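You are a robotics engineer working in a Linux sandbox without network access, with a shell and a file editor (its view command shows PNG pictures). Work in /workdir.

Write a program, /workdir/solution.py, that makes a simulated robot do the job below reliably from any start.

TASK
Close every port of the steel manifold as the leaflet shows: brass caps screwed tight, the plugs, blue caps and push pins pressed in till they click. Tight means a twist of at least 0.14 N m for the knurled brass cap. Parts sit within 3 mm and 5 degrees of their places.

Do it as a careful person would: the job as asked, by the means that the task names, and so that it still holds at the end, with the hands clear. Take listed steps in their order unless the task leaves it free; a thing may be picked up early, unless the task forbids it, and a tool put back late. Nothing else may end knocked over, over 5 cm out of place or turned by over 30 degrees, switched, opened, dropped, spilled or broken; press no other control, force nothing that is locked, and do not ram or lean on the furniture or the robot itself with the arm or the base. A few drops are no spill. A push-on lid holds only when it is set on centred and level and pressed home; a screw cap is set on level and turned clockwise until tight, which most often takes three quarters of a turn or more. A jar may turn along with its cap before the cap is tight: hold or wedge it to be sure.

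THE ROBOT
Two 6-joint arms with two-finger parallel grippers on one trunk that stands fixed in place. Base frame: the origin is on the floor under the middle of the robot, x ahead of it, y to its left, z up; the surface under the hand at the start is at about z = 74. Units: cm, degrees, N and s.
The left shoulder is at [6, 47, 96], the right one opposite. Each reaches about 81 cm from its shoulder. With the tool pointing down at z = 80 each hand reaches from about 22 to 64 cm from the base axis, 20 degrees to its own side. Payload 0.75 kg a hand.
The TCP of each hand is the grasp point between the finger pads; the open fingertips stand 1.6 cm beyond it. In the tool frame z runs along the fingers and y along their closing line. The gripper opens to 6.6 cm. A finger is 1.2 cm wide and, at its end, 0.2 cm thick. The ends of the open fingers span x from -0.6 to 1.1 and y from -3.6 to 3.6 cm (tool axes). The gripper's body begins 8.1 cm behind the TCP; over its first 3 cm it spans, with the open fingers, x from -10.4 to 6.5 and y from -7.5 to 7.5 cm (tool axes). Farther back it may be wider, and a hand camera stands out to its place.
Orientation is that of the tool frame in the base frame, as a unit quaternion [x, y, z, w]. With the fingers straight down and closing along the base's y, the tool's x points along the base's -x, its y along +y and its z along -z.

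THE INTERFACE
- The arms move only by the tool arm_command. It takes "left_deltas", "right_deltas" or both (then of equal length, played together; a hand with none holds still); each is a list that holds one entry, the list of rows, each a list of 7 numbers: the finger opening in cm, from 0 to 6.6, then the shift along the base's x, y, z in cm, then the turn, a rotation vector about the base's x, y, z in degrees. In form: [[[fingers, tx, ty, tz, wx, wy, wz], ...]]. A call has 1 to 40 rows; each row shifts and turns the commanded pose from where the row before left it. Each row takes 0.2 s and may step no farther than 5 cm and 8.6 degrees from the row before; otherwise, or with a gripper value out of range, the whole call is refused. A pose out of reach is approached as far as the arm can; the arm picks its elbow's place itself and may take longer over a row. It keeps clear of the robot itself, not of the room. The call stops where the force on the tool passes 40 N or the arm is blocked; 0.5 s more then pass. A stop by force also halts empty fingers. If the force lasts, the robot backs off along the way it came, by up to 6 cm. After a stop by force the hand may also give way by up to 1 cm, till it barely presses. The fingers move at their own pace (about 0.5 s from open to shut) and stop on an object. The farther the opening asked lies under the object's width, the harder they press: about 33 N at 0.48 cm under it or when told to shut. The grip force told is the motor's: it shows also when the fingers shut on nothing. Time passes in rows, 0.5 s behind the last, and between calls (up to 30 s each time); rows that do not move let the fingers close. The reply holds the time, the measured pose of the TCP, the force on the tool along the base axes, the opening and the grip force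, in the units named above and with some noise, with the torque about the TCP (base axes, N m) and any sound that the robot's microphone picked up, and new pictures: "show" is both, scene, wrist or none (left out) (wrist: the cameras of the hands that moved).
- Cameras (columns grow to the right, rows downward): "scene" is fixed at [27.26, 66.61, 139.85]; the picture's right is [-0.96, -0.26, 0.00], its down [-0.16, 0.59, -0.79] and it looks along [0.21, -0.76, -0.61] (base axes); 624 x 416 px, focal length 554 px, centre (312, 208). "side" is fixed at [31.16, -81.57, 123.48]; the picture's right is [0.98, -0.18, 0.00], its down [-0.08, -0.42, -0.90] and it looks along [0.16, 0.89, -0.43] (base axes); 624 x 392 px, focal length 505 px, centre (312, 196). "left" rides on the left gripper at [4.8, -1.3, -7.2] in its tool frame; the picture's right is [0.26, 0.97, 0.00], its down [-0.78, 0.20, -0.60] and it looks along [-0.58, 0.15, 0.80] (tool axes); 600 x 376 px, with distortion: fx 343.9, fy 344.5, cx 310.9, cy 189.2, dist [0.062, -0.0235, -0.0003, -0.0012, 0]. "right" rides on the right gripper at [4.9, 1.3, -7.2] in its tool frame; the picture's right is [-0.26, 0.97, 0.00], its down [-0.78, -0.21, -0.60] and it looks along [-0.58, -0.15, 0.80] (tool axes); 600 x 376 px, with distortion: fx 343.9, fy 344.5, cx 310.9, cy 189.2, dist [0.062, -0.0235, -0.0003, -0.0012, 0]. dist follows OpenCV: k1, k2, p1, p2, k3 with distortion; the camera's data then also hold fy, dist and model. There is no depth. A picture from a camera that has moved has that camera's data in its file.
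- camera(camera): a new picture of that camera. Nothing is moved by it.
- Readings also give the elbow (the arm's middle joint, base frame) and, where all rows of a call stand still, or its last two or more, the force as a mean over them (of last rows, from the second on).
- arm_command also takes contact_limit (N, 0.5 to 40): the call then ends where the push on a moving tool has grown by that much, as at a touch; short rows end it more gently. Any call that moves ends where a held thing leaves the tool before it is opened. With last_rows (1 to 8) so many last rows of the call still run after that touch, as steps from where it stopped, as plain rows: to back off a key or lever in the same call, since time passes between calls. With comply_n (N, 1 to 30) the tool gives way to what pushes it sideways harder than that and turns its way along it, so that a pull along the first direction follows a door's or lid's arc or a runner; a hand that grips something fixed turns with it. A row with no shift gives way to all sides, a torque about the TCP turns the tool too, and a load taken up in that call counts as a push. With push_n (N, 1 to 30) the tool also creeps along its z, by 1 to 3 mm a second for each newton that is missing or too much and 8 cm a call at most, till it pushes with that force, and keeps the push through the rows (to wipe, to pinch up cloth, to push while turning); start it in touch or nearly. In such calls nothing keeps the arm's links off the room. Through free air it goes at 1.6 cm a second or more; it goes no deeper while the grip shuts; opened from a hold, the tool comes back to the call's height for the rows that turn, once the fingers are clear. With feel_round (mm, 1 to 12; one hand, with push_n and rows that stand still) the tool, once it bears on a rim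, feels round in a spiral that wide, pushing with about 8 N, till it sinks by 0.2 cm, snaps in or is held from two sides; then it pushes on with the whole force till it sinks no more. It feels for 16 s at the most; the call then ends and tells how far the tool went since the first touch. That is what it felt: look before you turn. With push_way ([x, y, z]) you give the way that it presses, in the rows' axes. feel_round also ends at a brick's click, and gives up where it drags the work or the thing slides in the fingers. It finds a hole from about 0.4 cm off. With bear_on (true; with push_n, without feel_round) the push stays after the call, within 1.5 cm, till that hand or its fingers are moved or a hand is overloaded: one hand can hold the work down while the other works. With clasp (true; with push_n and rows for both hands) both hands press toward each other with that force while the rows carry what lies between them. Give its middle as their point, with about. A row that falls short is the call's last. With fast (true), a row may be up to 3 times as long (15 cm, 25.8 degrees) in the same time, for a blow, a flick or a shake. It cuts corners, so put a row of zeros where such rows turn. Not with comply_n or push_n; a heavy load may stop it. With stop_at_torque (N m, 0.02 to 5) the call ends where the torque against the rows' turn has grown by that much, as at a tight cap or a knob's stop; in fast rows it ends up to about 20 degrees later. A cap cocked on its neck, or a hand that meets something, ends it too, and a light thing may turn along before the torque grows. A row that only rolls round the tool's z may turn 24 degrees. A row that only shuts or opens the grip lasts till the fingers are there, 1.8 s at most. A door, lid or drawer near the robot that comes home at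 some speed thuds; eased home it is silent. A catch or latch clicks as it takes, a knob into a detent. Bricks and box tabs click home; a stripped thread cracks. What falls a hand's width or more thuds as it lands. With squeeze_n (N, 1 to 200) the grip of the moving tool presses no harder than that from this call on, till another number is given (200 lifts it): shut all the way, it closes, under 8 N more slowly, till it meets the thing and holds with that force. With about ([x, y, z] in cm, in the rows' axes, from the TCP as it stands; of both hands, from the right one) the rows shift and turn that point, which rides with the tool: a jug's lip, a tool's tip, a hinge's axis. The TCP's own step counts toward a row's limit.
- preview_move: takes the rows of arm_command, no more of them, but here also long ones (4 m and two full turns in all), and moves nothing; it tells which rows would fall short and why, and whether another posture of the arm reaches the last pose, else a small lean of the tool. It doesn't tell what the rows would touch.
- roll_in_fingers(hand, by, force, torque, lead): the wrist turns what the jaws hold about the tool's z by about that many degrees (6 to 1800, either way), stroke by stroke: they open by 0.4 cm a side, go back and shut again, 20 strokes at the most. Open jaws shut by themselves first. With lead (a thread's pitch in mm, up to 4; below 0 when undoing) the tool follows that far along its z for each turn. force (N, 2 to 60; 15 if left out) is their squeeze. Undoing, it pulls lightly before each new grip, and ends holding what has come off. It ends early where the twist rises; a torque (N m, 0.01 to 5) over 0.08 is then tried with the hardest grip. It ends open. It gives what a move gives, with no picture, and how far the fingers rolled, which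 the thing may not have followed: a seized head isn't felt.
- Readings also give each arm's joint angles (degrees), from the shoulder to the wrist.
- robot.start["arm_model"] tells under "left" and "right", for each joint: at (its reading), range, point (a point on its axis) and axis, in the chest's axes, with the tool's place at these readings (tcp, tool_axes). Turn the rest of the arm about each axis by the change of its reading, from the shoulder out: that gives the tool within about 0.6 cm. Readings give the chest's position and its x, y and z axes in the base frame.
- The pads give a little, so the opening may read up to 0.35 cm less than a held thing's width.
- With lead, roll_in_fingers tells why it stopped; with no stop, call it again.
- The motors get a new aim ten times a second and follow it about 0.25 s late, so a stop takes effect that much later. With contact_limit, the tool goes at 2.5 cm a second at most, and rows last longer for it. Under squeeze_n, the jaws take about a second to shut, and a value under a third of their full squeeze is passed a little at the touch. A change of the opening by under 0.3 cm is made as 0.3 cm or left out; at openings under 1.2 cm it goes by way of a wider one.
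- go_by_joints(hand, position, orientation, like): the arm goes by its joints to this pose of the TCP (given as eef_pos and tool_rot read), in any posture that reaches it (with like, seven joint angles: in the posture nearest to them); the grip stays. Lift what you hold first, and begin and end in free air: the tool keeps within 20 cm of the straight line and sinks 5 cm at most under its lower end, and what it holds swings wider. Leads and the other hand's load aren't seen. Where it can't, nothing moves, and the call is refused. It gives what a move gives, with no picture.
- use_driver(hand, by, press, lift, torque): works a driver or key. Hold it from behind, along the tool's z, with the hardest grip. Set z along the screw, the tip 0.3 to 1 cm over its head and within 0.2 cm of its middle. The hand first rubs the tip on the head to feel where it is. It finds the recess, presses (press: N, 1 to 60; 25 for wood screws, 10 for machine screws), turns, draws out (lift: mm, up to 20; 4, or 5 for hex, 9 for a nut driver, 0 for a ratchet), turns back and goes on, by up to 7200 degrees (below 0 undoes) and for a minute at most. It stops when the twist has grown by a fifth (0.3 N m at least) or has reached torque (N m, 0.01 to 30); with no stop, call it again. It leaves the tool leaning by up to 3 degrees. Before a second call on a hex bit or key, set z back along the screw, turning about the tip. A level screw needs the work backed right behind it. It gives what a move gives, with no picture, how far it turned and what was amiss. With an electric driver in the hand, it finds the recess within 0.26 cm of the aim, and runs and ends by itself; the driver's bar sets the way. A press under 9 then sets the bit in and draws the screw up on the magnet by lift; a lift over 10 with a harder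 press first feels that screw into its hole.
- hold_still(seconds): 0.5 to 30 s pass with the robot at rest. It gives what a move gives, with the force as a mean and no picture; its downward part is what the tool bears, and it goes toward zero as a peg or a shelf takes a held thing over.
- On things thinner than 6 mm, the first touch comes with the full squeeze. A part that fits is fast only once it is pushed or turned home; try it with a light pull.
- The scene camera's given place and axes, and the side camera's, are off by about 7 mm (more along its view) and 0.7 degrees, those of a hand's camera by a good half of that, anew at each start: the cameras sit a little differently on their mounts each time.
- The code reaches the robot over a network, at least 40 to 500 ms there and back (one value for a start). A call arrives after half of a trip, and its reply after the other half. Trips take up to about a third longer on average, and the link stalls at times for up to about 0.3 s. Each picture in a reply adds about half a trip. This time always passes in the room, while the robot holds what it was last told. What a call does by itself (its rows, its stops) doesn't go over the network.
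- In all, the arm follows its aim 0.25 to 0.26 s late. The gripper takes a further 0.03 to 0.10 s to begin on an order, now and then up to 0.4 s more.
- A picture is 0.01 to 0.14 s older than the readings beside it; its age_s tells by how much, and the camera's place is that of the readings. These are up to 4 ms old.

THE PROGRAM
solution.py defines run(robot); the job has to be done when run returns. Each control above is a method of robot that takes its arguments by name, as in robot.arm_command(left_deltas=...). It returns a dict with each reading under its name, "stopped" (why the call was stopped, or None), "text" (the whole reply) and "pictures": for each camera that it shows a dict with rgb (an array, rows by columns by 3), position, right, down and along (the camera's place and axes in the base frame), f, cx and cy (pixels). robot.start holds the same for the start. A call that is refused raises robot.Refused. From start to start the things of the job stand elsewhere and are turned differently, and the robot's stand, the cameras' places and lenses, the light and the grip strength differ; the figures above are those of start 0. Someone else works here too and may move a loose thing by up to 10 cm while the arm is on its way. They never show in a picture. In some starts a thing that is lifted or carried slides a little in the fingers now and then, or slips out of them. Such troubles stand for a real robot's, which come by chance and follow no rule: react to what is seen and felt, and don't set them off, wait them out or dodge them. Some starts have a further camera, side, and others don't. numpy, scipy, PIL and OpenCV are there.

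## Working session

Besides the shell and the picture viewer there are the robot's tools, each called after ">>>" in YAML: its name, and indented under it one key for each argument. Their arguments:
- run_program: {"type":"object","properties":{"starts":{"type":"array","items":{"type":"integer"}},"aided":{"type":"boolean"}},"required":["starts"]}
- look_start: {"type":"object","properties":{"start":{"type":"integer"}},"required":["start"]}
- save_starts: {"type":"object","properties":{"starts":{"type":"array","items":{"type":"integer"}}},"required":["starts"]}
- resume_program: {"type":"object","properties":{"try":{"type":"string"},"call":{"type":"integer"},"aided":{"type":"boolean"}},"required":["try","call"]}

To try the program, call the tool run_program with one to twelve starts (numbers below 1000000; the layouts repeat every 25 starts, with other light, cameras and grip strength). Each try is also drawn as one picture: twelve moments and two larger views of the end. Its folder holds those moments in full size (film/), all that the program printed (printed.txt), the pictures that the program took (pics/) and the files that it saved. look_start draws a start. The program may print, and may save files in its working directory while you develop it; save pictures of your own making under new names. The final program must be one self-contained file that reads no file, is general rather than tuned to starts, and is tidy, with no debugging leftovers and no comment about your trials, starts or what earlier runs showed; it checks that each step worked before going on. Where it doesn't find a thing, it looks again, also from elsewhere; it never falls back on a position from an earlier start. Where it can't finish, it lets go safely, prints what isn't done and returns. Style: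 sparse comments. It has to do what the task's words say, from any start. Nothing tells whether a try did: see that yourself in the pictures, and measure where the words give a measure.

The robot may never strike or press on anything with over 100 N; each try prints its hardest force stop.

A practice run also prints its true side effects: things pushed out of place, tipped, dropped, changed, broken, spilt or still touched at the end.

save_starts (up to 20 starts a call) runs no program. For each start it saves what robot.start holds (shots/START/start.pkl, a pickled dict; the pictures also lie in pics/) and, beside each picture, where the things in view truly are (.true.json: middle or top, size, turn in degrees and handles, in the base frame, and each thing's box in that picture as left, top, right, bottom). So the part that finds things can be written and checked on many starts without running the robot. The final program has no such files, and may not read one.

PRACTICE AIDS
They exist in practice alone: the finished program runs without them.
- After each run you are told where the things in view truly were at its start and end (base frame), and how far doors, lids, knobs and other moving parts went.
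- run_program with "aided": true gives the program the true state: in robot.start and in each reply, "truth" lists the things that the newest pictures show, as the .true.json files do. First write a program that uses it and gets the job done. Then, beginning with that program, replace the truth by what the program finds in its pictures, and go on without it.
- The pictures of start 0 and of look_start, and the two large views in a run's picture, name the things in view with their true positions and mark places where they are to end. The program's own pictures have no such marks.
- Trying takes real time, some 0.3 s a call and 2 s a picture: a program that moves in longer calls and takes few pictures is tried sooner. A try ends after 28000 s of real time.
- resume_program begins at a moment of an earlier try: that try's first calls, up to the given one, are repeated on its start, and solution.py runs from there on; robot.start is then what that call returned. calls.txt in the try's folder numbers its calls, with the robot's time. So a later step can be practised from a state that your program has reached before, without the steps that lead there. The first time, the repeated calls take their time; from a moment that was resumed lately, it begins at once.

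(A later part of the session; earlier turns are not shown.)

```bash
cd /workdir; cat dev/p1.py dev/p2.py
```

```text
"""Closes every port of the steel manifold, in the order of its leaflet.

Units are cm, degrees and N. The hand cameras are tied to the fingers by the fingers' outline
and to the room by the manifold's edges; a Kalman filter learns from these how far each arm
truly is from its readings.
"""
from copy import copy
from functools import lru_cache

import cv2
import numpy as np
from scipy.spatial import ConvexHull
from scipy.spatial.transform import Rotation

UP = np.array([0.0, 0.0, 1.0])
HANDS = ("left", "right")


class Trouble(Exception):
    """A step did not work."""


# ---------------------------------------------------------------- geometry

def vec(*values):
    return np.array(values, float)


def norm(v):
    return float(np.linalg.norm(v))


def unit(v):
    return v / np.maximum(np.linalg.norm(v, axis=-1, keepdims=True), 1e-9)


def wrap(angle, period=360.0):
    return (angle + period / 2) % period - period / 2


def turn(v):
    return cv2.Rodrigues(np.radians(np.asarray(v, float)))[0]


def turn_of(R):
    return Rotation.from_matrix(R).as_rotvec(degrees=True)


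def rx(a):
    return turn((a, 0, 0))


def ry(a):
    return turn((0, a, 0))


def rz(a):
    return turn((0, 0, a))


def heading(v):
    return float(np.degrees(np.arctan2(v[1], v[0])))


def lean(way, tilt, roll=0.0):
    """Fingers down, leaning by tilt toward the heading way, closing line rolled off the level."""
    return rz(way) @ rx(roll) @ ry(-tilt) @ np.diag([-1.0, 1.0, -1.0])


def slope(f, x, step=1e-3):
    base = f(x)
    return base, np.stack([(f(x + step * e) - base) / step for e in np.eye(len(x))], -1)


def segment(a, b, count, ends=(0.0, 1.0)):
    a, b = np.asarray(a, float), np.asarray(b, float)
    s = ends[0] + (ends[1] - ends[0]) * (np.arange(count) + 0.5) / count
    return a + s[:, None] * (b - a), np.tile(unit(b - a), (count, 1))


def circle(centre, radius, count):
    a = np.arange(count) * 2 * np.pi / count
    return (np.asarray(centre, float) + radius * np.c_[np.cos(a), np.sin(a), 0 * a],
            np.c_[-np.sin(a), np.cos(a), 0 * a])


def edge_set(pieces):
    """Joins (points, tangents, sign) pieces; the sign tells which side is brighter, 0 either."""
    return (np.concatenate([p[0] for p in pieces]), np.concatenate([p[1] for p in pieces]),
            np.concatenate([np.full(len(p[0]), p[2]) for p in pieces]))


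def corners(xs, ys, zs):
    return np.array([(x, y, z) for x in xs for y in ys for z in zs], float)


def lathe(*rings):
    """The corners of a round convex body, from (height, radius) pairs."""
    return np.concatenate([circle((0, 0, z), radius, 36)[0] for z, radius in rings])


# ---------------------------------------------------------------- the things

# The manifold's frame: origin in the middle of its top, x toward the leaflet.
HALF_DEPTH, HALF_LENGTH, THICKNESS = 6.25, 12.0, 4.5
PLATE = vec(3.0, 0.0, 0.39)


def manifold_edges():
    pieces = []

    def outline(points, sign):
        for a, b in zip(points, points[1:] + points[:1]):
            pieces.append((*segment(a, b, int(norm(np.subtract(a, b)) / 0.4)), sign))

    def level(x, depth, length, z):
        return [(x - depth, -length, z), (x + depth, -length, z), (x + depth, length, z), (x - depth, length, z)]

    outline(level(0, 6.254, 12.0, 0), 1)
    outline(level(PLATE[0], 1.993, 3.09, PLATE[2]), 0)
    outline([(-6.27, 7.515, -3.11), (-6.27, -7.515, -3.11), (-6.27, -7.515, -1.495), (-6.27, 7.515, -1.495)], 1)
    for y in (-3.6, 0.0, 3.6):
        pieces.append((*circle((-3.2, y, 0), 0.816, 20), 0))
    for side in (-1, 1):
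        pieces.append((*circle((3.005, side * 9.805, 0), 1.26, 28), 0))
        pieces.append((*circle((2.98, side * 2.2, PLATE[2]), 0.398, 12), -1))
    return edge_set(pieces)


MANIFOLD_EDGES = manifold_edges()


class Kind:
    """A kind of part.

    bodies are convex and stand about its foot; tint is the colour mix that shows it. It is gripped
    across width, the fingertips low over its foot. Fallen, it lies at one of the tilts in rests,
    and is gripped at the height waist.
    """

    def __init__(self, name, bodies, tint, width, low, waist, rests):
        self.name, self.bodies, self.tint = name, bodies, np.array(tint, np.float32)
        self.width, self.low, self.waist, self.rests = width, low, waist, rests
        self.points = np.concatenate(bodies)
        self.girth, self.height = 2 * self.points[:, 1].max(), self.points[:, 2].max()
        self.radius = np.linalg.norm(self.points[:, :2], axis=1).max()
        self.oblong = self.radius > 3


def cap(radius, height, bevel):
    return [lathe((0, radius), (height - bevel, radius), (height, radius - bevel))]


def plug(base, flange, knob):
    return [lathe((0, base - 0.15), (0.15, base), (1.1, base)), lathe((1.1, flange), (1.32, flange)),
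            lathe((1.32, knob), (2.49, knob), (2.56, knob - 0.07))]


BRASS = Kind("brass cap", cap(1.245, 1.84, 0.15), (1, 0, -1), 2.46, 0.45, 0.92, (0, 90, 180))
BLUE = Kind("blue cap", cap(1.19, 1.7, 0.1), (0, -1, 1), 2.38, 0.45, 0.9, (0, 90, 180))
RED = Kind("red plug", plug(1.165, 1.55, 0.75), (1, -1, 0), 1.5, 1.68, 1.21, (0, 68, 124, 180))
YELLOW = Kind("yellow plug", plug(0.71, 1.095, 0.58), (1, 0, -1), 1.16, 1.62, 1.21, (0, 68, 114, 180))
PIN = Kind("push pin", [lathe((-1.9, 0.2), (-1.68, 0.4), (0, 0.4))] + cap(0.705, 1.15, 0.08),
           ((0.1, 0.7, -0.35), (0.1, -0.7, -0.35), (0.1, 0, 0.7)), 1.35, 0.35, 0.55, (80, 90, 180))
COVER = Kind("cover", [corners((-3.45, 3.45), (-2.35, 2.35), (0, 1.4))], (0, -1, 0), 4.7, 0.35, 0.7, (0, 90, 180))
HOLDER = Kind("pin holder", [corners((-4.5, 4.5), (-2, 2), (0, 2.6))], (1, 0, -1), 4.0, 1.0, 1.3, (0,))


class Part:
    """A part and its pose (t, R)."""

    def __init__(self, kind, t, R=np.eye(3)):
        self.kind, self.t, self.R = kind, np.array(t, float), R

    @property
    def middle(self):
        return self.t + self.kind.waist * self.R[:, 2]

    @property
    def tilt(self):
        return float(np.degrees(np.arccos(np.clip(self.R[2, 2], -1, 1))))

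    def bodies(self):
        return [self.t + body @ self.R.T for body in self.kind.bodies]

    def within(self, t, R):
        return Part(self.kind, R.T @ (self.t - t), R.T @ self.R)

    def carried(self, t, R):
        return Part(self.kind, t + R @ self.t, R @ self.R)


def resting(kind, spot, R):
    """A part with the turn R that touches the level of a spot from above."""
    return Part(kind, spot - np.r_[kind.waist * R[:2, 2], (kind.points @ R[2]).min()], R)


class Port:
    """A place on the manifold: the part as it sits there, and how far it sinks from its first touch."""

    def __init__(self, name, kind, x, y, seat, depth):
        self.name, self.kind, self.depth = name, kind, depth
        self.swing = 45.0 * (kind is BRASS)
        self.seat = Part(kind, (x, y, seat), rz(90))
        self.stud = []
        if kind in (BRASS, BLUE):
            self.stud = [vec(x, y, 0) + body for body in (lathe((0, 1.25), (0.7, 1.25)),
                                                          lathe((0.7, 0.9), (seat + depth, 0.9)))]


VALVE_FACE = Port("valve face", COVER, 3.0, 0.0, 0.0, 0.39)
STEPS = ([Port("M1", BRASS, -3.2, 9.6, 0.8, 1.2), Port("M2", BRASS, -3.2, -9.6, 0.8, 1.2)],
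         [VALVE_FACE],
         [Port("right pin hole", PIN, 3.0, -2.2, 1.4, 1.9), Port("left pin hole", PIN, 3.0, 2.2, 1.4, 1.9)],
         [Port("X", BLUE, 3.0, 6.0, 0.8, 1.4), Port("Y", BLUE, 3.0, -6.0, 0.8, 1.4)],
         [Port("P", RED, 3.0, 9.8, -1.1, 1.1), Port("T", RED, 3.0, -9.8, -1.1, 1.1)],
         [Port("A", YELLOW, -3.2, 3.6, -1.1, 1.1), Port("L", YELLOW, -3.2, 0.0, -1.1, 1.1),
          Port("B", YELLOW, -3.2, -3.6, -1.1, 1.1)])
PORTS = [port for step in STEPS for port in step]


# ---------------------------------------------------------------- the gripper

def finger_edges(width):
    pieces = []
    for side in (-1, 1):
        def at(x, out, z):
            return x, side * (width / 2 + out), z
        pieces += [(*segment(at(1.511, 1.817, -2), at(0.797, 0.338, 1.5), 24, (0, 0.95)), -side),
                   (*segment(at(0.75, -0.005, 1.754), at(-0.218, -0.005, 1.74), 8, (0.12, 0.85)), -side),
                   (*segment(at(-0.218, -0.005, 1.74), at(-1.93, 0.47, -3), 30, (0.03, 1)), -side)]
    return edge_set(pieces)


def finger_hulls(width):
    hulls = []
    for side in (-1, 1):
        def block(xs, outs, z):
            return corners(xs, [side * (width / 2 + out) for out in outs], [z])
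        root = block((-2.0, 1.8), (0.35, 2.35), -3.2)
        hulls += [np.r_[block((-0.22, 0.75), (0, 0.24), 1.75), root],
                  np.r_[root, block((-2.5, 2.9), (0.2, 3.0), -3.7), block((-2.5, 3.0), (0.2, 3.4), -6.0)]]
    return hulls


@lru_cache(maxsize=64)
def gripper_points(hand, width):
    """Points that fill the gripper, in the tool's frame."""
    def block(xs, ys, z):
        return corners(xs, ys, [z]).reshape(2, 2, 3)

    def solid(front, back, spacing):
        points = np.array([front, back])
        for axis in range(3):
            a, b = np.take(points, 0, axis), np.take(points, 1, axis)
            points = np.linspace(a, b, int(np.abs(b - a).max() / spacing) + 2, axis=axis)
        return points.reshape(-1, 3)

    def box(xs, ys, zs, spacing):
        return solid(block(xs, ys, zs[0]), block(xs, ys, zs[1]), spacing)

    eye = camera_mount(hand)[0][1]
    pieces = [box((-3.2, 3.2), (-7.5, 7.5), (-8.1, -11), 1.3), box((-4.5, 4.5), (-4.5, 4.5), (-11, -22), 2.5),
              box((4.3, 6.5), (eye - 1, eye + 1), (-7.05, -8.8), 0.8), box((-10.4, -6), (-2.5, 2.5), (-8, -13), 2)]
    for side in (-1, 1):
        tip, root, base, end = (block(xs, [side * (width / 2 + out) for out in outs], z) for xs, outs, z in (
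            ((-0.22, 0.75), (0, 0.24), 1.75), ((-2, 1.8), (0.35, 2.35), -3.2), ((-2.5, 2.9), (0.2, 3), -3.7),
            ((-2.5, 3), (0.2, 3.4), -8.1)))
        pieces += [solid(tip, root, 0.7), solid(base, end, 1.1)]
    return np.concatenate(pieces)


def camera_mount(hand):
    side = 1 if hand == "right" else -1
    along = unit(vec(-0.5765, -side * 0.1525, 0.8027))
    right = vec(-side * 0.256, 0.9667, 0)
    right = unit(right - right @ along * along)
    return vec(4.82, side * 1.28, -7.25), np.array([right, np.cross(along, right), along]).T


class Chain:
    """An arm's kinematics. Joints: swivel, shoulder, elbow, forearm roll, wrist pitch, tool roll."""

    CRANK = 11.23
    FLANGE = np.array([[0.0, 0, 1], [0, 1, 0], [-1, 0, 0]])

    def __init__(self, model, chest):
        points = np.array(model["point"], float)
        self.shoulder = points[1] + np.round(chest, 1)
        self.upper, self.fore = norm(points[3] - points[1]), norm(points[5] - points[3])
        self.hand = norm(model["tcp"] - points[5])

    def frames(self, q):
        swivel = rz(q[0])
        elbow = self.shoulder + self.upper * (swivel @ ry(q[1] + self.CRANK - 90))[:, 0]
        fore = swivel @ ry(q[1] + q[2] - 90)
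        wrist = elbow + self.fore * fore[:, 0]
        hand = fore @ rx(q[3]) @ ry(q[4])
        axes = np.array([UP, swivel[:, 1], swivel[:, 1], fore[:, 0], hand[:, 1], hand[:, 0]])
        pivots = np.array([self.shoulder, self.shoulder, elbow, wrist, wrist, wrist])
        return wrist + self.hand * hand[:, 0], hand @ rx(q[5]) @ self.FLANGE, axes, pivots

    def pose(self, q):
        return self.frames(q)[:2]

    def levers(self, q):
        """Each joint's torque (N m) for a newton along each axis at the TCP."""
        p, _, axes, pivots = self.frames(q)
        return np.cross(axes, p - pivots) / 100

    def wrist_distance(self, p, R):
        return norm(p - self.hand * R[:, 2] - self.shoulder)

    def joints(self, p, R):
        """The joints for a pose, or for the nearest one that leaves the elbow bent."""
        w = p - self.hand * R[:, 2] - self.shoulder
        a, b = self.upper, self.fore
        d = min(norm(w), 0.9945 * (a + b))
        rise = np.degrees(np.arctan2(w[2], norm(w[:2])) + np.arccos((a * a + d * d - b * b) / (2 * a * d)))
        bend = np.degrees(np.arccos((d * d - a * a - b * b) / (2 * a * b)))
        fore = rz(heading(w)) @ ry(bend - rise)
        z = fore.T @ R[:, 2]
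        twist, pitch = np.degrees(np.arctan2(z[1], -z[2])), np.degrees(np.arccos(np.clip(z[0], -1, 1)))
        y = (fore @ rx(twist) @ ry(pitch)).T @ R[:, 1]
        return vec(heading(w), 90 - rise - self.CRANK, bend + self.CRANK, twist, pitch,
                   np.degrees(np.arctan2(y[2], y[1])))

    def way_to(self, p):
        return heading(np.asarray(p)[:2] - self.shoulder[:2])


# ---------------------------------------------------------------- pictures

def sample(image, uv):
    uv = np.asarray(uv, np.float32)
    flat = uv.reshape(-1, uv.shape[-2], 2)
    out = cv2.remap(image, flat[..., 0], flat[..., 1], cv2.INTER_LINEAR, borderMode=cv2.BORDER_REPLICATE)
    return out.reshape(uv.shape[:-1] + image.shape[2:])


class View:
    """A picture with its lens and its camera's pose (t, R) in the room."""

    def __init__(self, picture):
        self.rgb = np.asarray(picture["rgb"], np.float32)
        self.grey = cv2.cvtColor(self.rgb, cv2.COLOR_RGB2GRAY)
        self.size = vec(*self.grey.shape[::-1])
        self.focal = vec(picture["f"], picture.get("fy", picture["f"]))
        self.centre = vec(picture["cx"], picture["cy"])
        self.dist = np.array(picture.get("dist", np.zeros(5)), float)
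        self.t = np.array(picture["position"], float)
        self.R = np.array([picture["right"], picture["down"], picture["along"]], float).T
        self.hidden = np.zeros(self.grey.shape, bool)
        self.screens = []

    def pixels(self, c):
        depth = np.maximum(c[..., 2], 0.05)
        x, y = c[..., 0] / depth, c[..., 1] / depth
        k1, k2, p1, p2, k3 = self.dist
        r = np.minimum(x * x + y * y, 2.0)
        gain = 1 + r * (k1 + r * (k2 + r * k3))
        xx, yy, xy = np.minimum(x * x, 2), np.minimum(y * y, 2), np.clip(x * y, -1, 1)
        return np.stack([x * gain + 2 * p1 * xy + p2 * (r + 2 * xx),
                         y * gain + p1 * (r + 2 * yy) + 2 * p2 * xy], -1) * self.focal + self.centre

    def local(self, points):
        return (np.asarray(points, float) - self.t) @ self.R

    def project(self, points):
        return self.pixels(self.local(points))

    def on_level(self, uv, z):
        ideal = (np.asarray(uv, float).reshape(-1, 1, 2) - self.centre) / self.focal
        ideal = cv2.undistortPoints(ideal, np.eye(3), self.dist).reshape(-1, 2)
        rays = np.c_[ideal, np.ones(len(ideal))] @ self.R.T
        return self.t + rays * ((z - self.t[2]) / np.minimum(rays[:, 2], -1e-3))[:, None]

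    def shows(self, uv, border=3):
        return np.all((uv >= border) & (uv <= self.size - 1 - border), -1)

    def screen(self, hulls, grow=2):
        """Notes convex bodies (camera frame) that hide what lies behind them."""
        for hull in hulls:
            mask = self.silhouette([hull], grow)
            if mask.any():
                self.hidden = self.hidden | mask
< truncated lines 387-469 >
...eight[:, None])
                move = -np.linalg.solve(information, prior @ x + J.T @ (weight * miss))
            x = x + move
            self.covariance = np.linalg.inv(information)
            self.hits = int(np.sum(np.abs(misses(x)) < 1.0))
            self.share = self.hits / max(int(visible.sum()), 1)
        self.x = x


def outline_of(view, bodies, t, R, spacing=3.0):
    """The edges of convex bodies that bound their joint silhouette, given their pose in the camera."""
    rims = []
    for body in bodies:
        uv = view.pixels(t + body @ R.T).astype(np.float32)
        order = cv2.convexHull(uv, returnPoints=False)[:, 0]
        order = np.r_[order, order[0]]
        rims.append((body[order], uv[order]))
    pieces = []
    for points, uv in rims:
        run = np.r_[0, np.cumsum(np.linalg.norm(np.diff(uv, axis=0), axis=1))]
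        s = np.arange(0.5, run[-1], max(spacing, run[-1] / 150))
        k = np.searchsorted(run, s) - 1
        part = ((s - run[k]) / (run[k + 1] - run[k]))[:, None]
        free = np.array([all(other is uv or cv2.pointPolygonTest(other, at, True) < -1.5 for _, other in rims)
                         for at in (uv[k] + part * (uv[k + 1] - uv[k])).tolist()], bool)
        sides = points[k + 1] - points[k]
        pieces.append(((points[k] + part * sides)[free], unit(sides)[free], -1))
    return edge_set(pieces)


def fit_part(view, part, shift, twist, reaches, axes=np.eye(3)):
    """The part as the picture shows it; shift and twist are its leeway along the given axes."""
    kind, middle = part.kind, part.kind.height / 2 * UP

    def moved(x):
        R = turn(axes @ x[3:]) @ part.R
        return Part(kind, part.t + axes @ x[:3] + (part.R - R) @ middle, R)

    def place(x):
        seen = moved(x).within(view.t, view.R)
        return seen.t, seen.R

    image, leeway = view.rgb @ kind.tint, np.r_[shift, twist]
    starts = [np.zeros(6)] + [side * 0.8 * leeway * np.eye(6)[k] for k in range(3) if shift[k] > 0.3 for side in (-1, 1)]
    fit = max((Fit(view, image, lambda x: outline_of(view, kind.bodies, *place(x)), place, np.diag(leeway ** 2), reaches, x)
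               for x in starts), key=lambda fit: fit.hits * fit.share)
    return moved(fit.x), fit


def greenness(rgb):
    return 3 * (rgb[..., 1] - (rgb[..., 0] + rgb[..., 2]) / 2) / (rgb.sum(-1) + 30)


def steel_map(view):
    """+1 for bare bright grey, -1 for the green mat, else 0."""
    rgb = cv2.GaussianBlur(view.rgb, (0, 0), 1.0)
    green, bright = greenness(rgb), rgb.max(-1)
    greenish = (green > 0.1) & (rgb[..., 1] >= bright)
    if greenish.mean() < 0.01:
        return np.zeros_like(green)
    mat = greenish & (green > 0.45 * np.median(green[greenish]))
    steel = ~mat & (bright > 0.8 * np.median(bright[mat])) & (rgb.min(-1) > 0.72 * bright)
    return (steel.astype(np.float32) - mat) * ~view.hidden


def search_manifold(views, centre, span, yaws, scales=(1.0,), cell=0.25):
    """The best (score, middle, yaw, scale) for a grey slab on the mat, seen from above."""
    axis = np.arange(-span - 16, span + 16, cell)
    grid = centre + np.stack(np.meshgrid(axis, axis, [0.0], indexing="ij"), -1)[:, :, 0]
    plan = np.zeros(grid.shape[:2], np.float32)
    for view in views:
        uv = view.project(grid)
        plan += sample(steel_map(view), uv) * (view.shows(uv, 0) & (view.local(grid)[..., 2] > 1)) / len(views)
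    near = np.arange(-16, 16.01, cell)
    patch = np.stack(np.meshgrid(near, near, [0.0], indexing="ij"), -1)[:, :, 0]
    best = (-np.inf,)
    for yaw in yaws:
        for scale in scales:
            local = np.abs(patch @ rz(yaw)) / scale
            out = np.maximum(local[..., 0] - HALF_DEPTH, local[..., 1] - HALF_LENGTH)
            inner, rim, ring = out < 0, (out < 0) & (out > -1.2), (out >= 0) & (out < 1.2)
            mould = 0.2 * inner / inner.sum() + 0.35 * rim / rim.sum() - 0.45 * ring / ring.sum()
            score = cv2.matchTemplate(plan, mould.astype(np.float32), cv2.TM_CCORR)
            i, j = np.unravel_index(np.argmax(score), score.shape)
            if score[i, j] > best[0]:
                best = (float(score[i, j]), grid[i + len(near) // 2, j + len(near) // 2], float(yaw), scale)
    return best


# ---------------------------------------------------------------- calibration

class Calibration:
    """Kalman filter over the manifold's pose and each arm's errors."""

    # Per arm: joint offsets, sag, base shift and turn, tool shift and turn, what is left over.
    SPREAD = np.r_[[1.0, 1.0, 1.0, 2.5, 2.0, 2.5], [0.4] * 3, [0.25] * 3, [0.3] * 3, [0.12] * 3, [0.3] * 3,
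                   [0.03] * 3, [0.08] * 3]
    LEFT_OVER = slice(21, 27)

    def __init__(self):
        size = len(self.SPREAD)
        self.part = {hand: slice(4 + k * size, 4 + (k + 1) * size) for k, hand in enumerate(HANDS)}
        self.x = np.zeros(4 + 2 * size)
        self.P = np.diag(np.r_[3.0, 3.0, 0.3, 5.0, self.SPREAD, self.SPREAD] ** 2)

    def manifold(self, x=None):
        x = self.x if x is None else x
        return x[:3], rz(x[3])

    def joint_offsets(self, arm):
        return self.x[self.part[arm.hand]][:6]

    def tool(self, arm, q, x=None):
        """Where the tool truly is at the joint readings q."""
        e = (self.x if x is None else x)[self.part[arm.hand]]
        load = arm.chain.levers(q)[:, 2]
        p, R = arm.chain.pose(q + e[:6] + vec(0, e[6] / 0.6, e[7] / 0.35, 0, e[8] / 0.2, 0) * load)
        base = turn(e[12:15])
        p, R = arm.chain.shoulder + base @ (p - arm.chain.shoulder) + e[9:12], base @ R
        return p + R @ e[15:18] + e[21:24], turn(e[24:27]) @ R @ turn(e[18:21])

    def seen_from(self, arm, x):
        """The manifold's pose in the hand camera's frame."""
        (p, R), (t, M) = self.tool(arm, arm.q, x), self.manifold(x)
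        camera = R @ arm.mount[1]
        return camera.T @ (t - p - R @ arm.mount[0]), camera.T @ M

    def forget(self, hand, distance):
        keep = np.exp(-distance / 12.0)
        rows = np.arange(len(self.x))[self.part[hand]][self.LEFT_OVER]
        self.x[rows] *= keep
        self.P[rows] *= keep
        self.P[:, rows] *= keep
        self.P[rows, rows] += (1 - keep ** 2) * self.SPREAD[self.LEFT_OVER] ** 2

    def loosen_manifold(self, shift):
        self.P[[0, 1, 3], [0, 1, 3]] += vec(shift, shift, 4 * shift) ** 2

    def observe(self, arm, view, reaches, guesses=(None,), least_share=0.5):
        """Fits the manifold in a hand camera's picture and learns from it."""
        t0, R0 = self.seen_from(arm, self.x)

        def place(z):
            return t0 + R0 @ z[:3], R0 @ turn(z[3:])

        def expected(x):
            t, R = self.seen_from(arm, x)
            return np.r_[R0.T @ (t - t0), turn_of(R0.T @ R)]

        H = slope(expected, self.x)[1]
        S = H @ self.P @ H.T
        fit = max((Fit(view, view.grey, lambda z: MANIFOLD_EDGES, place, S, reaches, guess) for guess in guesses),
                  key=lambda fit: fit.hits)
        say(2, 'manifold fit', fit.hits, round(fit.share, 2), fit.x)
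        if fit.hits < 30 or fit.share < least_share:
            return False
        gain = self.P @ H.T @ np.linalg.inv(S)
        for _ in range(3):
            self.x = self.x + gain @ (fit.x - expected(self.x))
        self.P = self.P - gain @ (S - fit.covariance) @ gain.T
        self.P = (self.P + self.P.T) / 2
        return True


# ---------------------------------------------------------------- an arm

class Arm:
    """One arm, moved by its true pose, with its joints' friction allowed for."""

    SLACK = vec(0.25, 0.9, 0.42, 0.05, 0.05, 0.2)
    STIFFNESS = vec(1.8, 4.0, 3.55, 0.6, 1.4, 0.35)

    def __init__(self, robot, hand, calibration):
        self.robot, self.hand, self.calibration = robot, hand, calibration
        self.chain = Chain(robot.start["arm_model"][hand], robot.start["chest position"])
        self.mount = camera_mount(hand)
        self.mirror = vec(1, 1 if hand == "left" else -1, 1)
        self.opening = 6.6
        self.sounds = ""
        self.held = self.grasp = self.q = None
        self.read(robot.start)
        self.aim = self.q - self.sag(self.q)

    def read(self, reply):
        name = self.hand + "_"
        R = Rotation.from_quat(reply[name + "tool_rot"]).as_matrix()
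        p = np.array(reply[name + "eef_pos"], float)
        if self.q is not None:
            before = self.chain.pose(self.q)
            self.calibration.forget(self.hand, norm(p - before[0]) + 0.2 * norm(turn_of(R @ before[1].T)) + 0.1)
        self.q = self.chain.joints(p, R)
        self.width = reply[name + "grip_width"]
        self.force = np.array(reply.get(name + "mean force", reply[name + "wrist_force"]), float)
        self.torque = np.array(reply[name + "torque"], float)
        self.stopped = reply.get("stopped")
        self.sounds += "".join(line for line in reply["text"].splitlines() if line.startswith("heard"))
        self.reply = reply

    def sag(self, q):
        return -vec(0, 1.85, 1.9, 0, 1.3, 0) * self.chain.levers(q)[:, 2]

    def pose(self):
        return self.calibration.tool(self, self.q)

    def joints_for(self, p, R, rounds=4):
        read_p, read_R = np.array(p, float), R
        for _ in range(rounds):
            q = self.chain.joints(read_p, read_R)
            (own_p, own_R), (true_p, true_R) = self.chain.pose(q), self.calibration.tool(self, q)
            read_p, read_R = own_p + p - true_p, R @ true_R.T @ own_R
        return self.chain.joints(read_p, read_R)

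    def send(self, aims, still=1, **options):
        """Runs the joint aims as rows."""
        rows, (p, R) = [], self.chain.pose(self.aim)
        for aim in aims:
            next_p, next_R = self.chain.pose(aim)
            shift, twist = next_p - p, turn_of(next_R @ R.T)
            count = int(max(norm(shift) / 4.8, norm(twist) / 8.3)) + 1
            rows += [[self.opening, *(shift / count), *(twist / count)]] * count
            p, R, self.aim = next_p, next_R, np.array(aim)
        rows += [[self.opening] + [0.0] * 6] * still
        rows = [[float(value) for value in row] for row in rows]
        while rows:
            now, rows = rows[:40], rows[40:]
            self.read(self.robot.arm_command(**{self.hand + "_deltas": [now]}, **options))
            if self.stopped:
                self.aim = self.q - self.sag(self.q)
                return False
        return True

    def follow(self, poses, load=None, still=1, **options):
        """Goes through true poses; load is the force that the tool is to put on what it touches."""
        start = q = self.q
        play = np.clip(self.aim + self.sag(q) - q, -self.SLACK, self.SLACK)
        aims, run = [], np.zeros(6)
        for p, R in poses:
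            next_q = self.joints_for(p, R)
            step, q = next_q - q, next_q
            play = np.clip(play + 6 * step, -self.SLACK, self.SLACK)
            run = np.where(run * step > 0, run + step, step)
            push = 0 if load is None else self.chain.levers(q) @ load / self.STIFFNESS
            aims.append(q - self.sag(q) + play + push)
        done = self.send(aims, still, **options)
        if done and load is None:
            rest = self.q - self.sag(self.q)
            dragged = (np.abs(run) > 0.3) & (np.abs(self.q - start) > 0.3)
            self.aim = np.where(dragged, rest + self.SLACK * np.sign(run),
                                np.clip(self.aim, rest - self.SLACK, rest + self.SLACK))
        return done

    def path(self, goals, step=3.0):
        poses, (p, R) = [], self.pose()
        for next_p, next_R in goals:
            twist = turn_of(next_R @ R.T)
            count = int(max(norm(next_p - p) / step, norm(twist) / (2.3 * step))) + 1
            poses += [(p + (next_p - p) * k / count, turn(twist * k / count) @ R) for k in range(1, count + 1)]
            p, R = next_p, next_R
        return poses

    def move(self, *goals, step=3.0, **options):
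        if not self.follow(self.path(goals, step), **options):
            raise Trouble(f"the {self.hand} arm was stopped: {self.stopped}")

    def above(self, p, R, height):
        """A pose on a slanted way down to (p, R), along which no joint turns round."""
        side = rz(self.chain.way_to(p))[:, 1]
        return p + height * (UP + 0.2 * side), turn(-1.5 * height * side) @ R

    def sink(self, p, R, heights):
        for height in heights:
            self.move(self.above(p, R, height), step=1.0, still=2)

    def glide(self, p, R):
        self.move((p, R), step=1.0)

    def ease(self, rise):
        """Takes the load off the tool and raises it."""
        p, R = self.pose()
        self.move((p, R), still=2)
        self.move((p + rise * UP, R), step=0.5, still=2)

    def twist(self, angle):
        """Rolls the wrist clockwise and gives the torque that this meets."""
        self.send([self.aim + vec(0, 0, 0, 0, 0, angle * k / 3) for k in (1, 2, 3)], still=2)
        return float(-self.torque @ self.pose()[1][:, 2])

    def grip(self, opening, **options):
        self.opening = opening
        self.send([], still=3, **options)

    def shut(self):
        self.grip(0.0)
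        self.send([], still=4)

    def holds(self):
        return self.held is not None and self.grasp.least - 0.45 < self.width < self.grasp.width + 0.3

    def look(self):
        """A fresh picture of the hand camera, with the fingers masked."""
        self.send([], still=1, show="wrist")
        view = View(self.reply["pictures"][self.hand])
        t, R = self.mount
        view.screen([(hull - t) @ R for hull in finger_hulls(self.width)], 4)
        self.locate(view)
        return view

    def locate(self, view):
        p, R = self.pose()
        view.t, view.R = p + R @ self.mount[0], R @ self.mount[1]

    def find_mount(self):
        """Finds the camera's true place on the gripper from the open fingers' outline."""
        view = self.look()
        view.screens = []
        t0, R0 = camera_mount(self.hand)
        edges = points, tangents, sign = finger_edges(self.width)
        across = normals(view, (points - t0) @ R0, tangents @ R0)[2] * sign[:, None]
        axis = np.arange(-1.0, 1.01, 0.09)
        shifts = np.stack(np.meshgrid(axis, axis, 1.4 * axis), -1).reshape(-1, 3)
        uv = view.pixels((points[None] - t0 - shifts[:, None]) @ R0)
        image = cv2.GaussianBlur(np.log(view.rgb[..., 1] + 20), (0, 0), 1.5)
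        contrast = sample(image, uv + 3 * across) - sample(image, uv - 3 * across)
        start = np.r_[shifts[np.argmax(np.clip(contrast, -0.5, 0.5).sum(1))], 0, 0, 0]

        def place(x):
            R = R0 @ turn(x[3:])
            return -R.T @ (t0 + x[:3]), R.T

        fit = Fit(view, np.ascontiguousarray(view.rgb[..., 1]), lambda x: edges, place,
                  np.diag(vec(0.3, 0.3, 0.45, 0.3, 0.3, 0.3) ** 2), (8, 5, 3, 2, 2), start)
        if fit.share > 0.7:
            self.mount = t0 + fit.x[:3], R0 @ turn(fit.x[3:])
        return fit.share > 0.7
```

```bash
cd /workdir; sed -n 1,140p dev/p2.py | head -100
```

```text
# ---------------------------------------------------------------- pictures

def sample(image, uv):
    uv = np.asarray(uv, np.float32)
    flat = uv.reshape(-1, uv.shape[-2], 2)
    out = cv2.remap(image, flat[..., 0], flat[..., 1], cv2.INTER_LINEAR, borderMode=cv2.BORDER_REPLICATE)
    return out.reshape(uv.shape[:-1] + image.shape[2:])


class View:
    """A picture with its lens and its camera's pose (t, R) in the room."""

    def __init__(self, picture):
        self.rgb = np.asarray(picture["rgb"], np.float32)
        self.grey = cv2.cvtColor(self.rgb, cv2.COLOR_RGB2GRAY)
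        self.size = vec(*self.grey.shape[::-1])
        self.focal = vec(picture["f"], picture.get("fy", picture["f"]))
        self.centre = vec(picture["cx"], picture["cy"])
        self.dist = np.array(picture.get("dist", np.zeros(5)), float)
        self.t = np.array(picture["position"], float)
        self.R = np.array([picture["right"], picture["down"], picture["along"]], float).T
        self.hidden = np.zeros(self.grey.shape, bool)
        self.screens = []

    def pixels(self, c):
        depth = np.maximum(c[..., 2], 0.05)
        x, y = c[..., 0] / depth, c[..., 1] / depth
        k1, k2, p1, p2, k3 = self.dist
        r = np.minimum(x * x + y * y, 2.0)
        gain = 1 + r * (k1 + r * (k2 + r * k3))
        xx, yy, xy = np.minimum(x * x, 2), np.minimum(y * y, 2), np.clip(x * y, -1, 1)
        return np.stack([x * gain + 2 * p1 * xy + p2 * (r + 2 * xx),
                         y * gain + p1 * (r + 2 * yy) + 2 * p2 * xy], -1) * self.focal + self.centre

    def local(self, points):
        return (np.asarray(points, float) - self.t) @ self.R

    def project(self, points):
        return self.pixels(self.local(points))

    def on_level(self, uv, z):
        ideal = (np.asarray(uv, float).reshape(-1, 1, 2) - self.centre) / self.focal
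        ideal = cv2.undistortPoints(ideal, np.eye(3), self.dist).reshape(-1, 2)
        rays = np.c_[ideal, np.ones(len(ideal))] @ self.R.T
        return self.t + rays * ((z - self.t[2]) / np.minimum(rays[:, 2], -1e-3))[:, None]

    def shows(self, uv, border=3):
        return np.all((uv >= border) & (uv <= self.size - 1 - border), -1)

    def screen(self, hulls, grow=2):
        """Notes convex bodies (camera frame) that hide what lies behind them."""
        for hull in hulls:
            mask = self.silhouette([hull], grow)
            if mask.any():
                self.hidden = self.hidden | mask
                self.screens = self.screens + [np.unique(ConvexHull(hull).equations.round(6), axis=0)]

    def behind(self, bodies):
        """This view with further screens, given in the room's frame."""
        view = copy(self)
        view.screen([self.local(body) for body in bodies])
        return view

    def sees(self, points, margin=0.07):
        """Which points (camera frame) are in the picture and behind no screen."""
        clear = self.shows(self.pixels(points)) & (points[:, 2] > 1.5)
        for planes in self.screens:
            rate = points @ planes[:, :3].T
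            cut = (margin - planes[:, 3]) / np.where(np.abs(rate) < 1e-9, 1e-9, rate)
            enter = np.where(rate < 0, cut, 0).max(1)
            clear &= enter >= np.where(rate >= 0, cut, 1).min(1).clip(max=1)
        return clear

    def silhouette(self, hulls, grow=0):
        """The mask of convex bodies given by their corners in the camera's frame."""
        mask = np.zeros(self.grey.shape, np.uint8)
        for hull in hulls:
            if hull[:, 2].max() > 0.5:
                uv = np.clip(self.pixels(hull), -8000, 8000) * 8
                cv2.fillConvexPoly(mask, cv2.convexHull(np.rint(uv).astype(np.int32)), 1, cv2.LINE_8, 3)
        return cv2.dilate(mask, np.ones((2 * grow + 1,) * 2, np.uint8)) > 0


def normals(view, points, tangents):
    uv = view.pixels(points)
    along = unit(view.pixels(points + 0.01 * tangents) - uv)
    return uv, along, np.c_[along[:, 1], -along[:, 0]]


def find_edges(view, image, points, tangents, sign, reach, least):
    """Looks across each model edge for the nearest strong step in the image."""
    uv, along, across = normals(view, points, tangents)
    s = np.arange(-reach - 1, reach + 1.01, 0.5)
    line = uv[:, None] + s[None, :, None] * across[:, None]
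    profile = sum(sample(image, line + k * along[:, None]) for k in (-1, 0, 1)) / 3
    step = profile[:, 2:] - profile[:, :-2]
    if image.ndim == 3:
        step = np.linalg.norm(step, axis=-1)
    else:
        step = np.where(sign[:, None] == 0, np.abs(step), step * sign[:, None])
```

```bash
cd /workdir; cat dev/p3.py
```

```text
# ---------------------------------------------------------------- finding the parts

MAT_COLOUR = vec(0.385, 0.495, 0.40)


def colour_masks(view):
    """Where the picture has each kind's colour, with the mat as the standard of colour."""
    rgb = cv2.GaussianBlur(view.rgb, (0, 0), 0.6)
    mat = (greenness(rgb) > 0.07) & (rgb[..., 1] >= rgb.max(-1)) & (rgb[..., 2] > 0.55 * rgb[..., 1]) & ~view.hidden
    gains = MAT_COLOUR / np.median(rgb[mat], 0) if mat.mean() > 0.02 else vec(1, 1, 1) / 255
    hue, depth, bright = cv2.split(cv2.cvtColor((rgb * gains).astype(np.float32), cv2.COLOR_RGB2HSV))

    def near(middle, span):
        return np.abs(wrap(hue - middle)) < span

    gold = near(52, 22) & (depth > 0.57) | near(78, 28) & (depth > 0.42)
    masks = {RED: near(2, 16) & (depth > 0.5), BLUE: near(220, 25) & (depth > 0.4), BRASS: gold, YELLOW: gold,
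             HOLDER: near(36, 16) & (depth > 0.3) & (depth < 0.64), COVER: (depth < 0.16) & (bright < 0.35),
             PIN: (depth < 0.2) & (bright > 0.48), None: near(128, 40) & (depth > 0.1)}
    yellowness = (hue - 45.8) / 4 + (depth - 0.75) / 0.1 + (bright - 0.76) / 0.2
    return {kind: mask & ~view.hidden for kind, mask in masks.items()}, bright, yellowness


def middle_of(mask):
    moments = cv2.moments(mask.view(np.uint8), True)
    return vec(moments["m10"], moments["m01"]) / max(moments["m00"], 1)


def match(view, blob, kind, R, table):
    """Lays a part with the turn R on the table so that it covers the blob; gives it and how well."""
    points = kind.points @ R.T
    low, high = points.min(0), points.max(0)
    level = table + (high[2] - low[2]) / 2
    aim = view.on_level(middle_of(blob), level)[0]
    part = Part(kind, aim - (low + high) / 2, R)
    for step in range(3):
        whole = view.silhouette([view.local(body) for body in part.bodies()])
        shape = whole & ~view.hidden
        if not shape.any():
            return part, 0.0
        if step < 2:
            part.t += aim - view.on_level(middle_of(shape), level)[0]
    rim = cv2.convexHull(view.project(np.concatenate(part.bodies())).astype(np.float32))[:, 0]
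    in_view = min(1.0, shape.sum() / whole.sum() + 0.25, view.shows(rim, -2).mean() + 0.25)
    return part, in_view * (shape & blob).sum() / (shape | blob).sum()


def pins_in(holder):
    return [Part(PIN, holder.t + holder.R @ vec(x, 0, HOLDER.height)) for x in (-2.2, 2.2)]


def detect(view, table):
    """The loose parts that stand in a picture, each with a score."""
    (masks, bright, yellowness), found = colour_masks(view), []
    for kinds in ((RED,), (BLUE,), (BRASS, YELLOW), (COVER,), (HOLDER,)):
        mask = masks[kinds[0]].view(np.uint8)
        if kinds[0].oblong:
            mask = cv2.morphologyEx(mask, cv2.MORPH_OPEN, np.ones((5, 5), np.uint8))
        count, labels, stats, middles = cv2.connectedComponentsWithStats(mask)
        for k in range(1, count):
            spot = view.on_level(middles[k], table + kinds[0].height / 2)[0]
            distance = norm(spot - view.t)
            size = np.sqrt(stats[k, cv2.CC_STAT_AREA]) * distance / view.focal[0] / kinds[0].radius
            if distance > 55 or not 0.8 < size < 3.2 or not view.sees(view.local(spot[None]), 0)[0]:
                continue
            blob = labels == k
            ring = (cv2.dilate(blob.view(np.uint8), np.ones((11, 11), np.uint8)) > 0) & ~blob & ~view.hidden
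            if masks[None][ring].mean() < 0.15:
                continue
            yaws = range(0, 180, 10) if kinds[0].oblong else (0,)
            bonus = 0.08 * np.median(yellowness[blob & (bright >= np.median(bright[blob]))])
            part, score = max((match(view, blob, kind, rz(yaw), table) for kind in kinds for yaw in yaws),
                              key=lambda pair: pair[1] + bonus * (pair[0].kind is YELLOW))
            if score > 0.5:
                found.append((part, score + 0.08 * (part.kind is HOLDER)))
    for holder, score in [pair for pair in found if pair[0].kind is HOLDER]:
        for pin in pins_in(holder):
            head = view.silhouette([view.local(pin.bodies()[1])]) & ~view.hidden
            if head.any() and masks[PIN][head].mean() > 0.3:
                found.append((pin, score))
    return found


def patches(view, kind, top, ground):
    """The blobs of a kind's colour on the mat, the manifold's top or other ground (both masks)."""
    masks, bright, _ = colour_masks(view)
    mask, top = masks[kind], top & masks[PIN]
    if kind is PIN:
        mask = mask & (bright > np.where(top, 1.16 * np.median(bright[top]) if top.any() else 0, 0.6))
    mask = cv2.morphologyEx(mask.view(np.uint8), cv2.MORPH_OPEN, np.ones((5, 5) if kind.oblong else (3, 3), np.uint8))
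    mask |= cv2.morphologyEx(mask, cv2.MORPH_CLOSE, np.ones((13, 13), np.uint8)) & (bright > 0.7)
    mask = cv2.morphologyEx(mask, cv2.MORPH_CLOSE, np.ones((3, 3), np.uint8))
    for contour in cv2.findContours(mask, cv2.RETR_EXTERNAL, cv2.CHAIN_APPROX_SIMPLE)[0]:
        if cv2.contourArea(contour) > 50:
            blob = cv2.drawContours(np.zeros_like(mask), [contour], 0, 1, -1)
            ring = (cv2.dilate(blob, np.ones((11, 11), np.uint8)) > blob) & ~view.hidden
            if ring.any() and (masks[None] | ground)[ring].mean() > 0.3:
                yield (blob > 0) & ~view.hidden


def crossing(looks):
    """Where the sight lines to the blobs of (view, blob) pairs meet."""
    rays = [unit(view.on_level(middle_of(blob), 0)[0] - view.t) for view, blob in looks]
    across = [np.eye(3) - np.outer(ray, ray) for ray in rays]
    return np.linalg.solve(sum(across), sum(A @ view.t for A, (view, _) in zip(across, looks)))


def right_way_round(view, part):
    """Above 0 if the end of a hollow part that faces the camera looks as it should, below 0 if not."""
    kind = part.kind
    part = fit_part(view, part, (0.1, 0.1, 0.05), (0.01, 0.01, 3), (4, 3, 2))[0]
    facing = part.R[:, 2] @ unit(view.t - part.middle)
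    face = corners(np.linspace(-3.2, 3.2, 65), np.linspace(-2.1, 2.1, 43), [kind.height * (facing > 0)])
    if kind is COVER:
        face = face[np.hypot(np.abs(face[:, 0]) - 2.2, face[:, 1]) > 0.85]
    else:
        face = face[np.hypot(face[:, 0], face[:, 1]) < kind.radius - 0.28]
    face = view.local(part.t + face @ part.R.T)
    visible = view.sees(face)
    if abs(facing) < 0.3 or visible.mean() < 0.6:
        return 0.0
    shade = np.log(sample(cv2.GaussianBlur(view.rgb.max(-1), (0, 0), 0.8), view.pixels(face[visible])) + 10)
    hollowness = np.ptp(np.percentile(shade, (3, 97)))
    say(1, 'bore', facing, hollowness)
    return -facing * np.clip(np.log(hollowness / 0.33 + 1e-3), -1, 1)


def pose_of(kind, looks, floors):
    """The (part, score) that best explains the blobs of (view, blob) pairs."""
    height = crossing(looks)[2] - min(kind.girth, kind.height + 0.3) / 2
    floor = min(floors + [height], key=lambda z: abs(z - height) or 0.8)

    def matches(angles):
        return [match(view, blob, kind, rz(angles[0]) @ ry(angles[1]), floor) for view, blob in looks]

    def score(angles):
        return np.mean([score for _, score in matches(angles)]) - angles[1] * 1e-5

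    best = max(((way, tilt) for tilt in range(0, 181, 15) for way in range(0, 360, 20)
                if kind.oblong or 0 < tilt < 180 or not way), key=score)
    for step in (8, 4):
        best = max(((best[0] + a, np.clip(best[1] + b, 0, 180)) for a in (-step, 0, step) for b in (-step, 0, step)), key=score)
    rest = min(kind.rests, key=lambda tilt: abs(tilt - best[1]))
    say(1, 'pose', height, floor, best, score(best), rest, score((best[0], rest)))
    if score((best[0], rest)) > score(best) - 0.04:
        best = best[0], rest
    seen = [part for part, _ in matches(best)]
    part = Part(kind, np.mean([part.t for part in seen], 0), seen[0].R)
    if kind in (BRASS, BLUE, COVER) and sum(right_way_round(view, one) for (view, _), one in zip(looks, seen)) < 0:
        part = Part(kind, part.t + kind.height * part.R[:, 2], rz(best[0] + 180) @ ry(180 - best[1]))
    return part, score(best)
```

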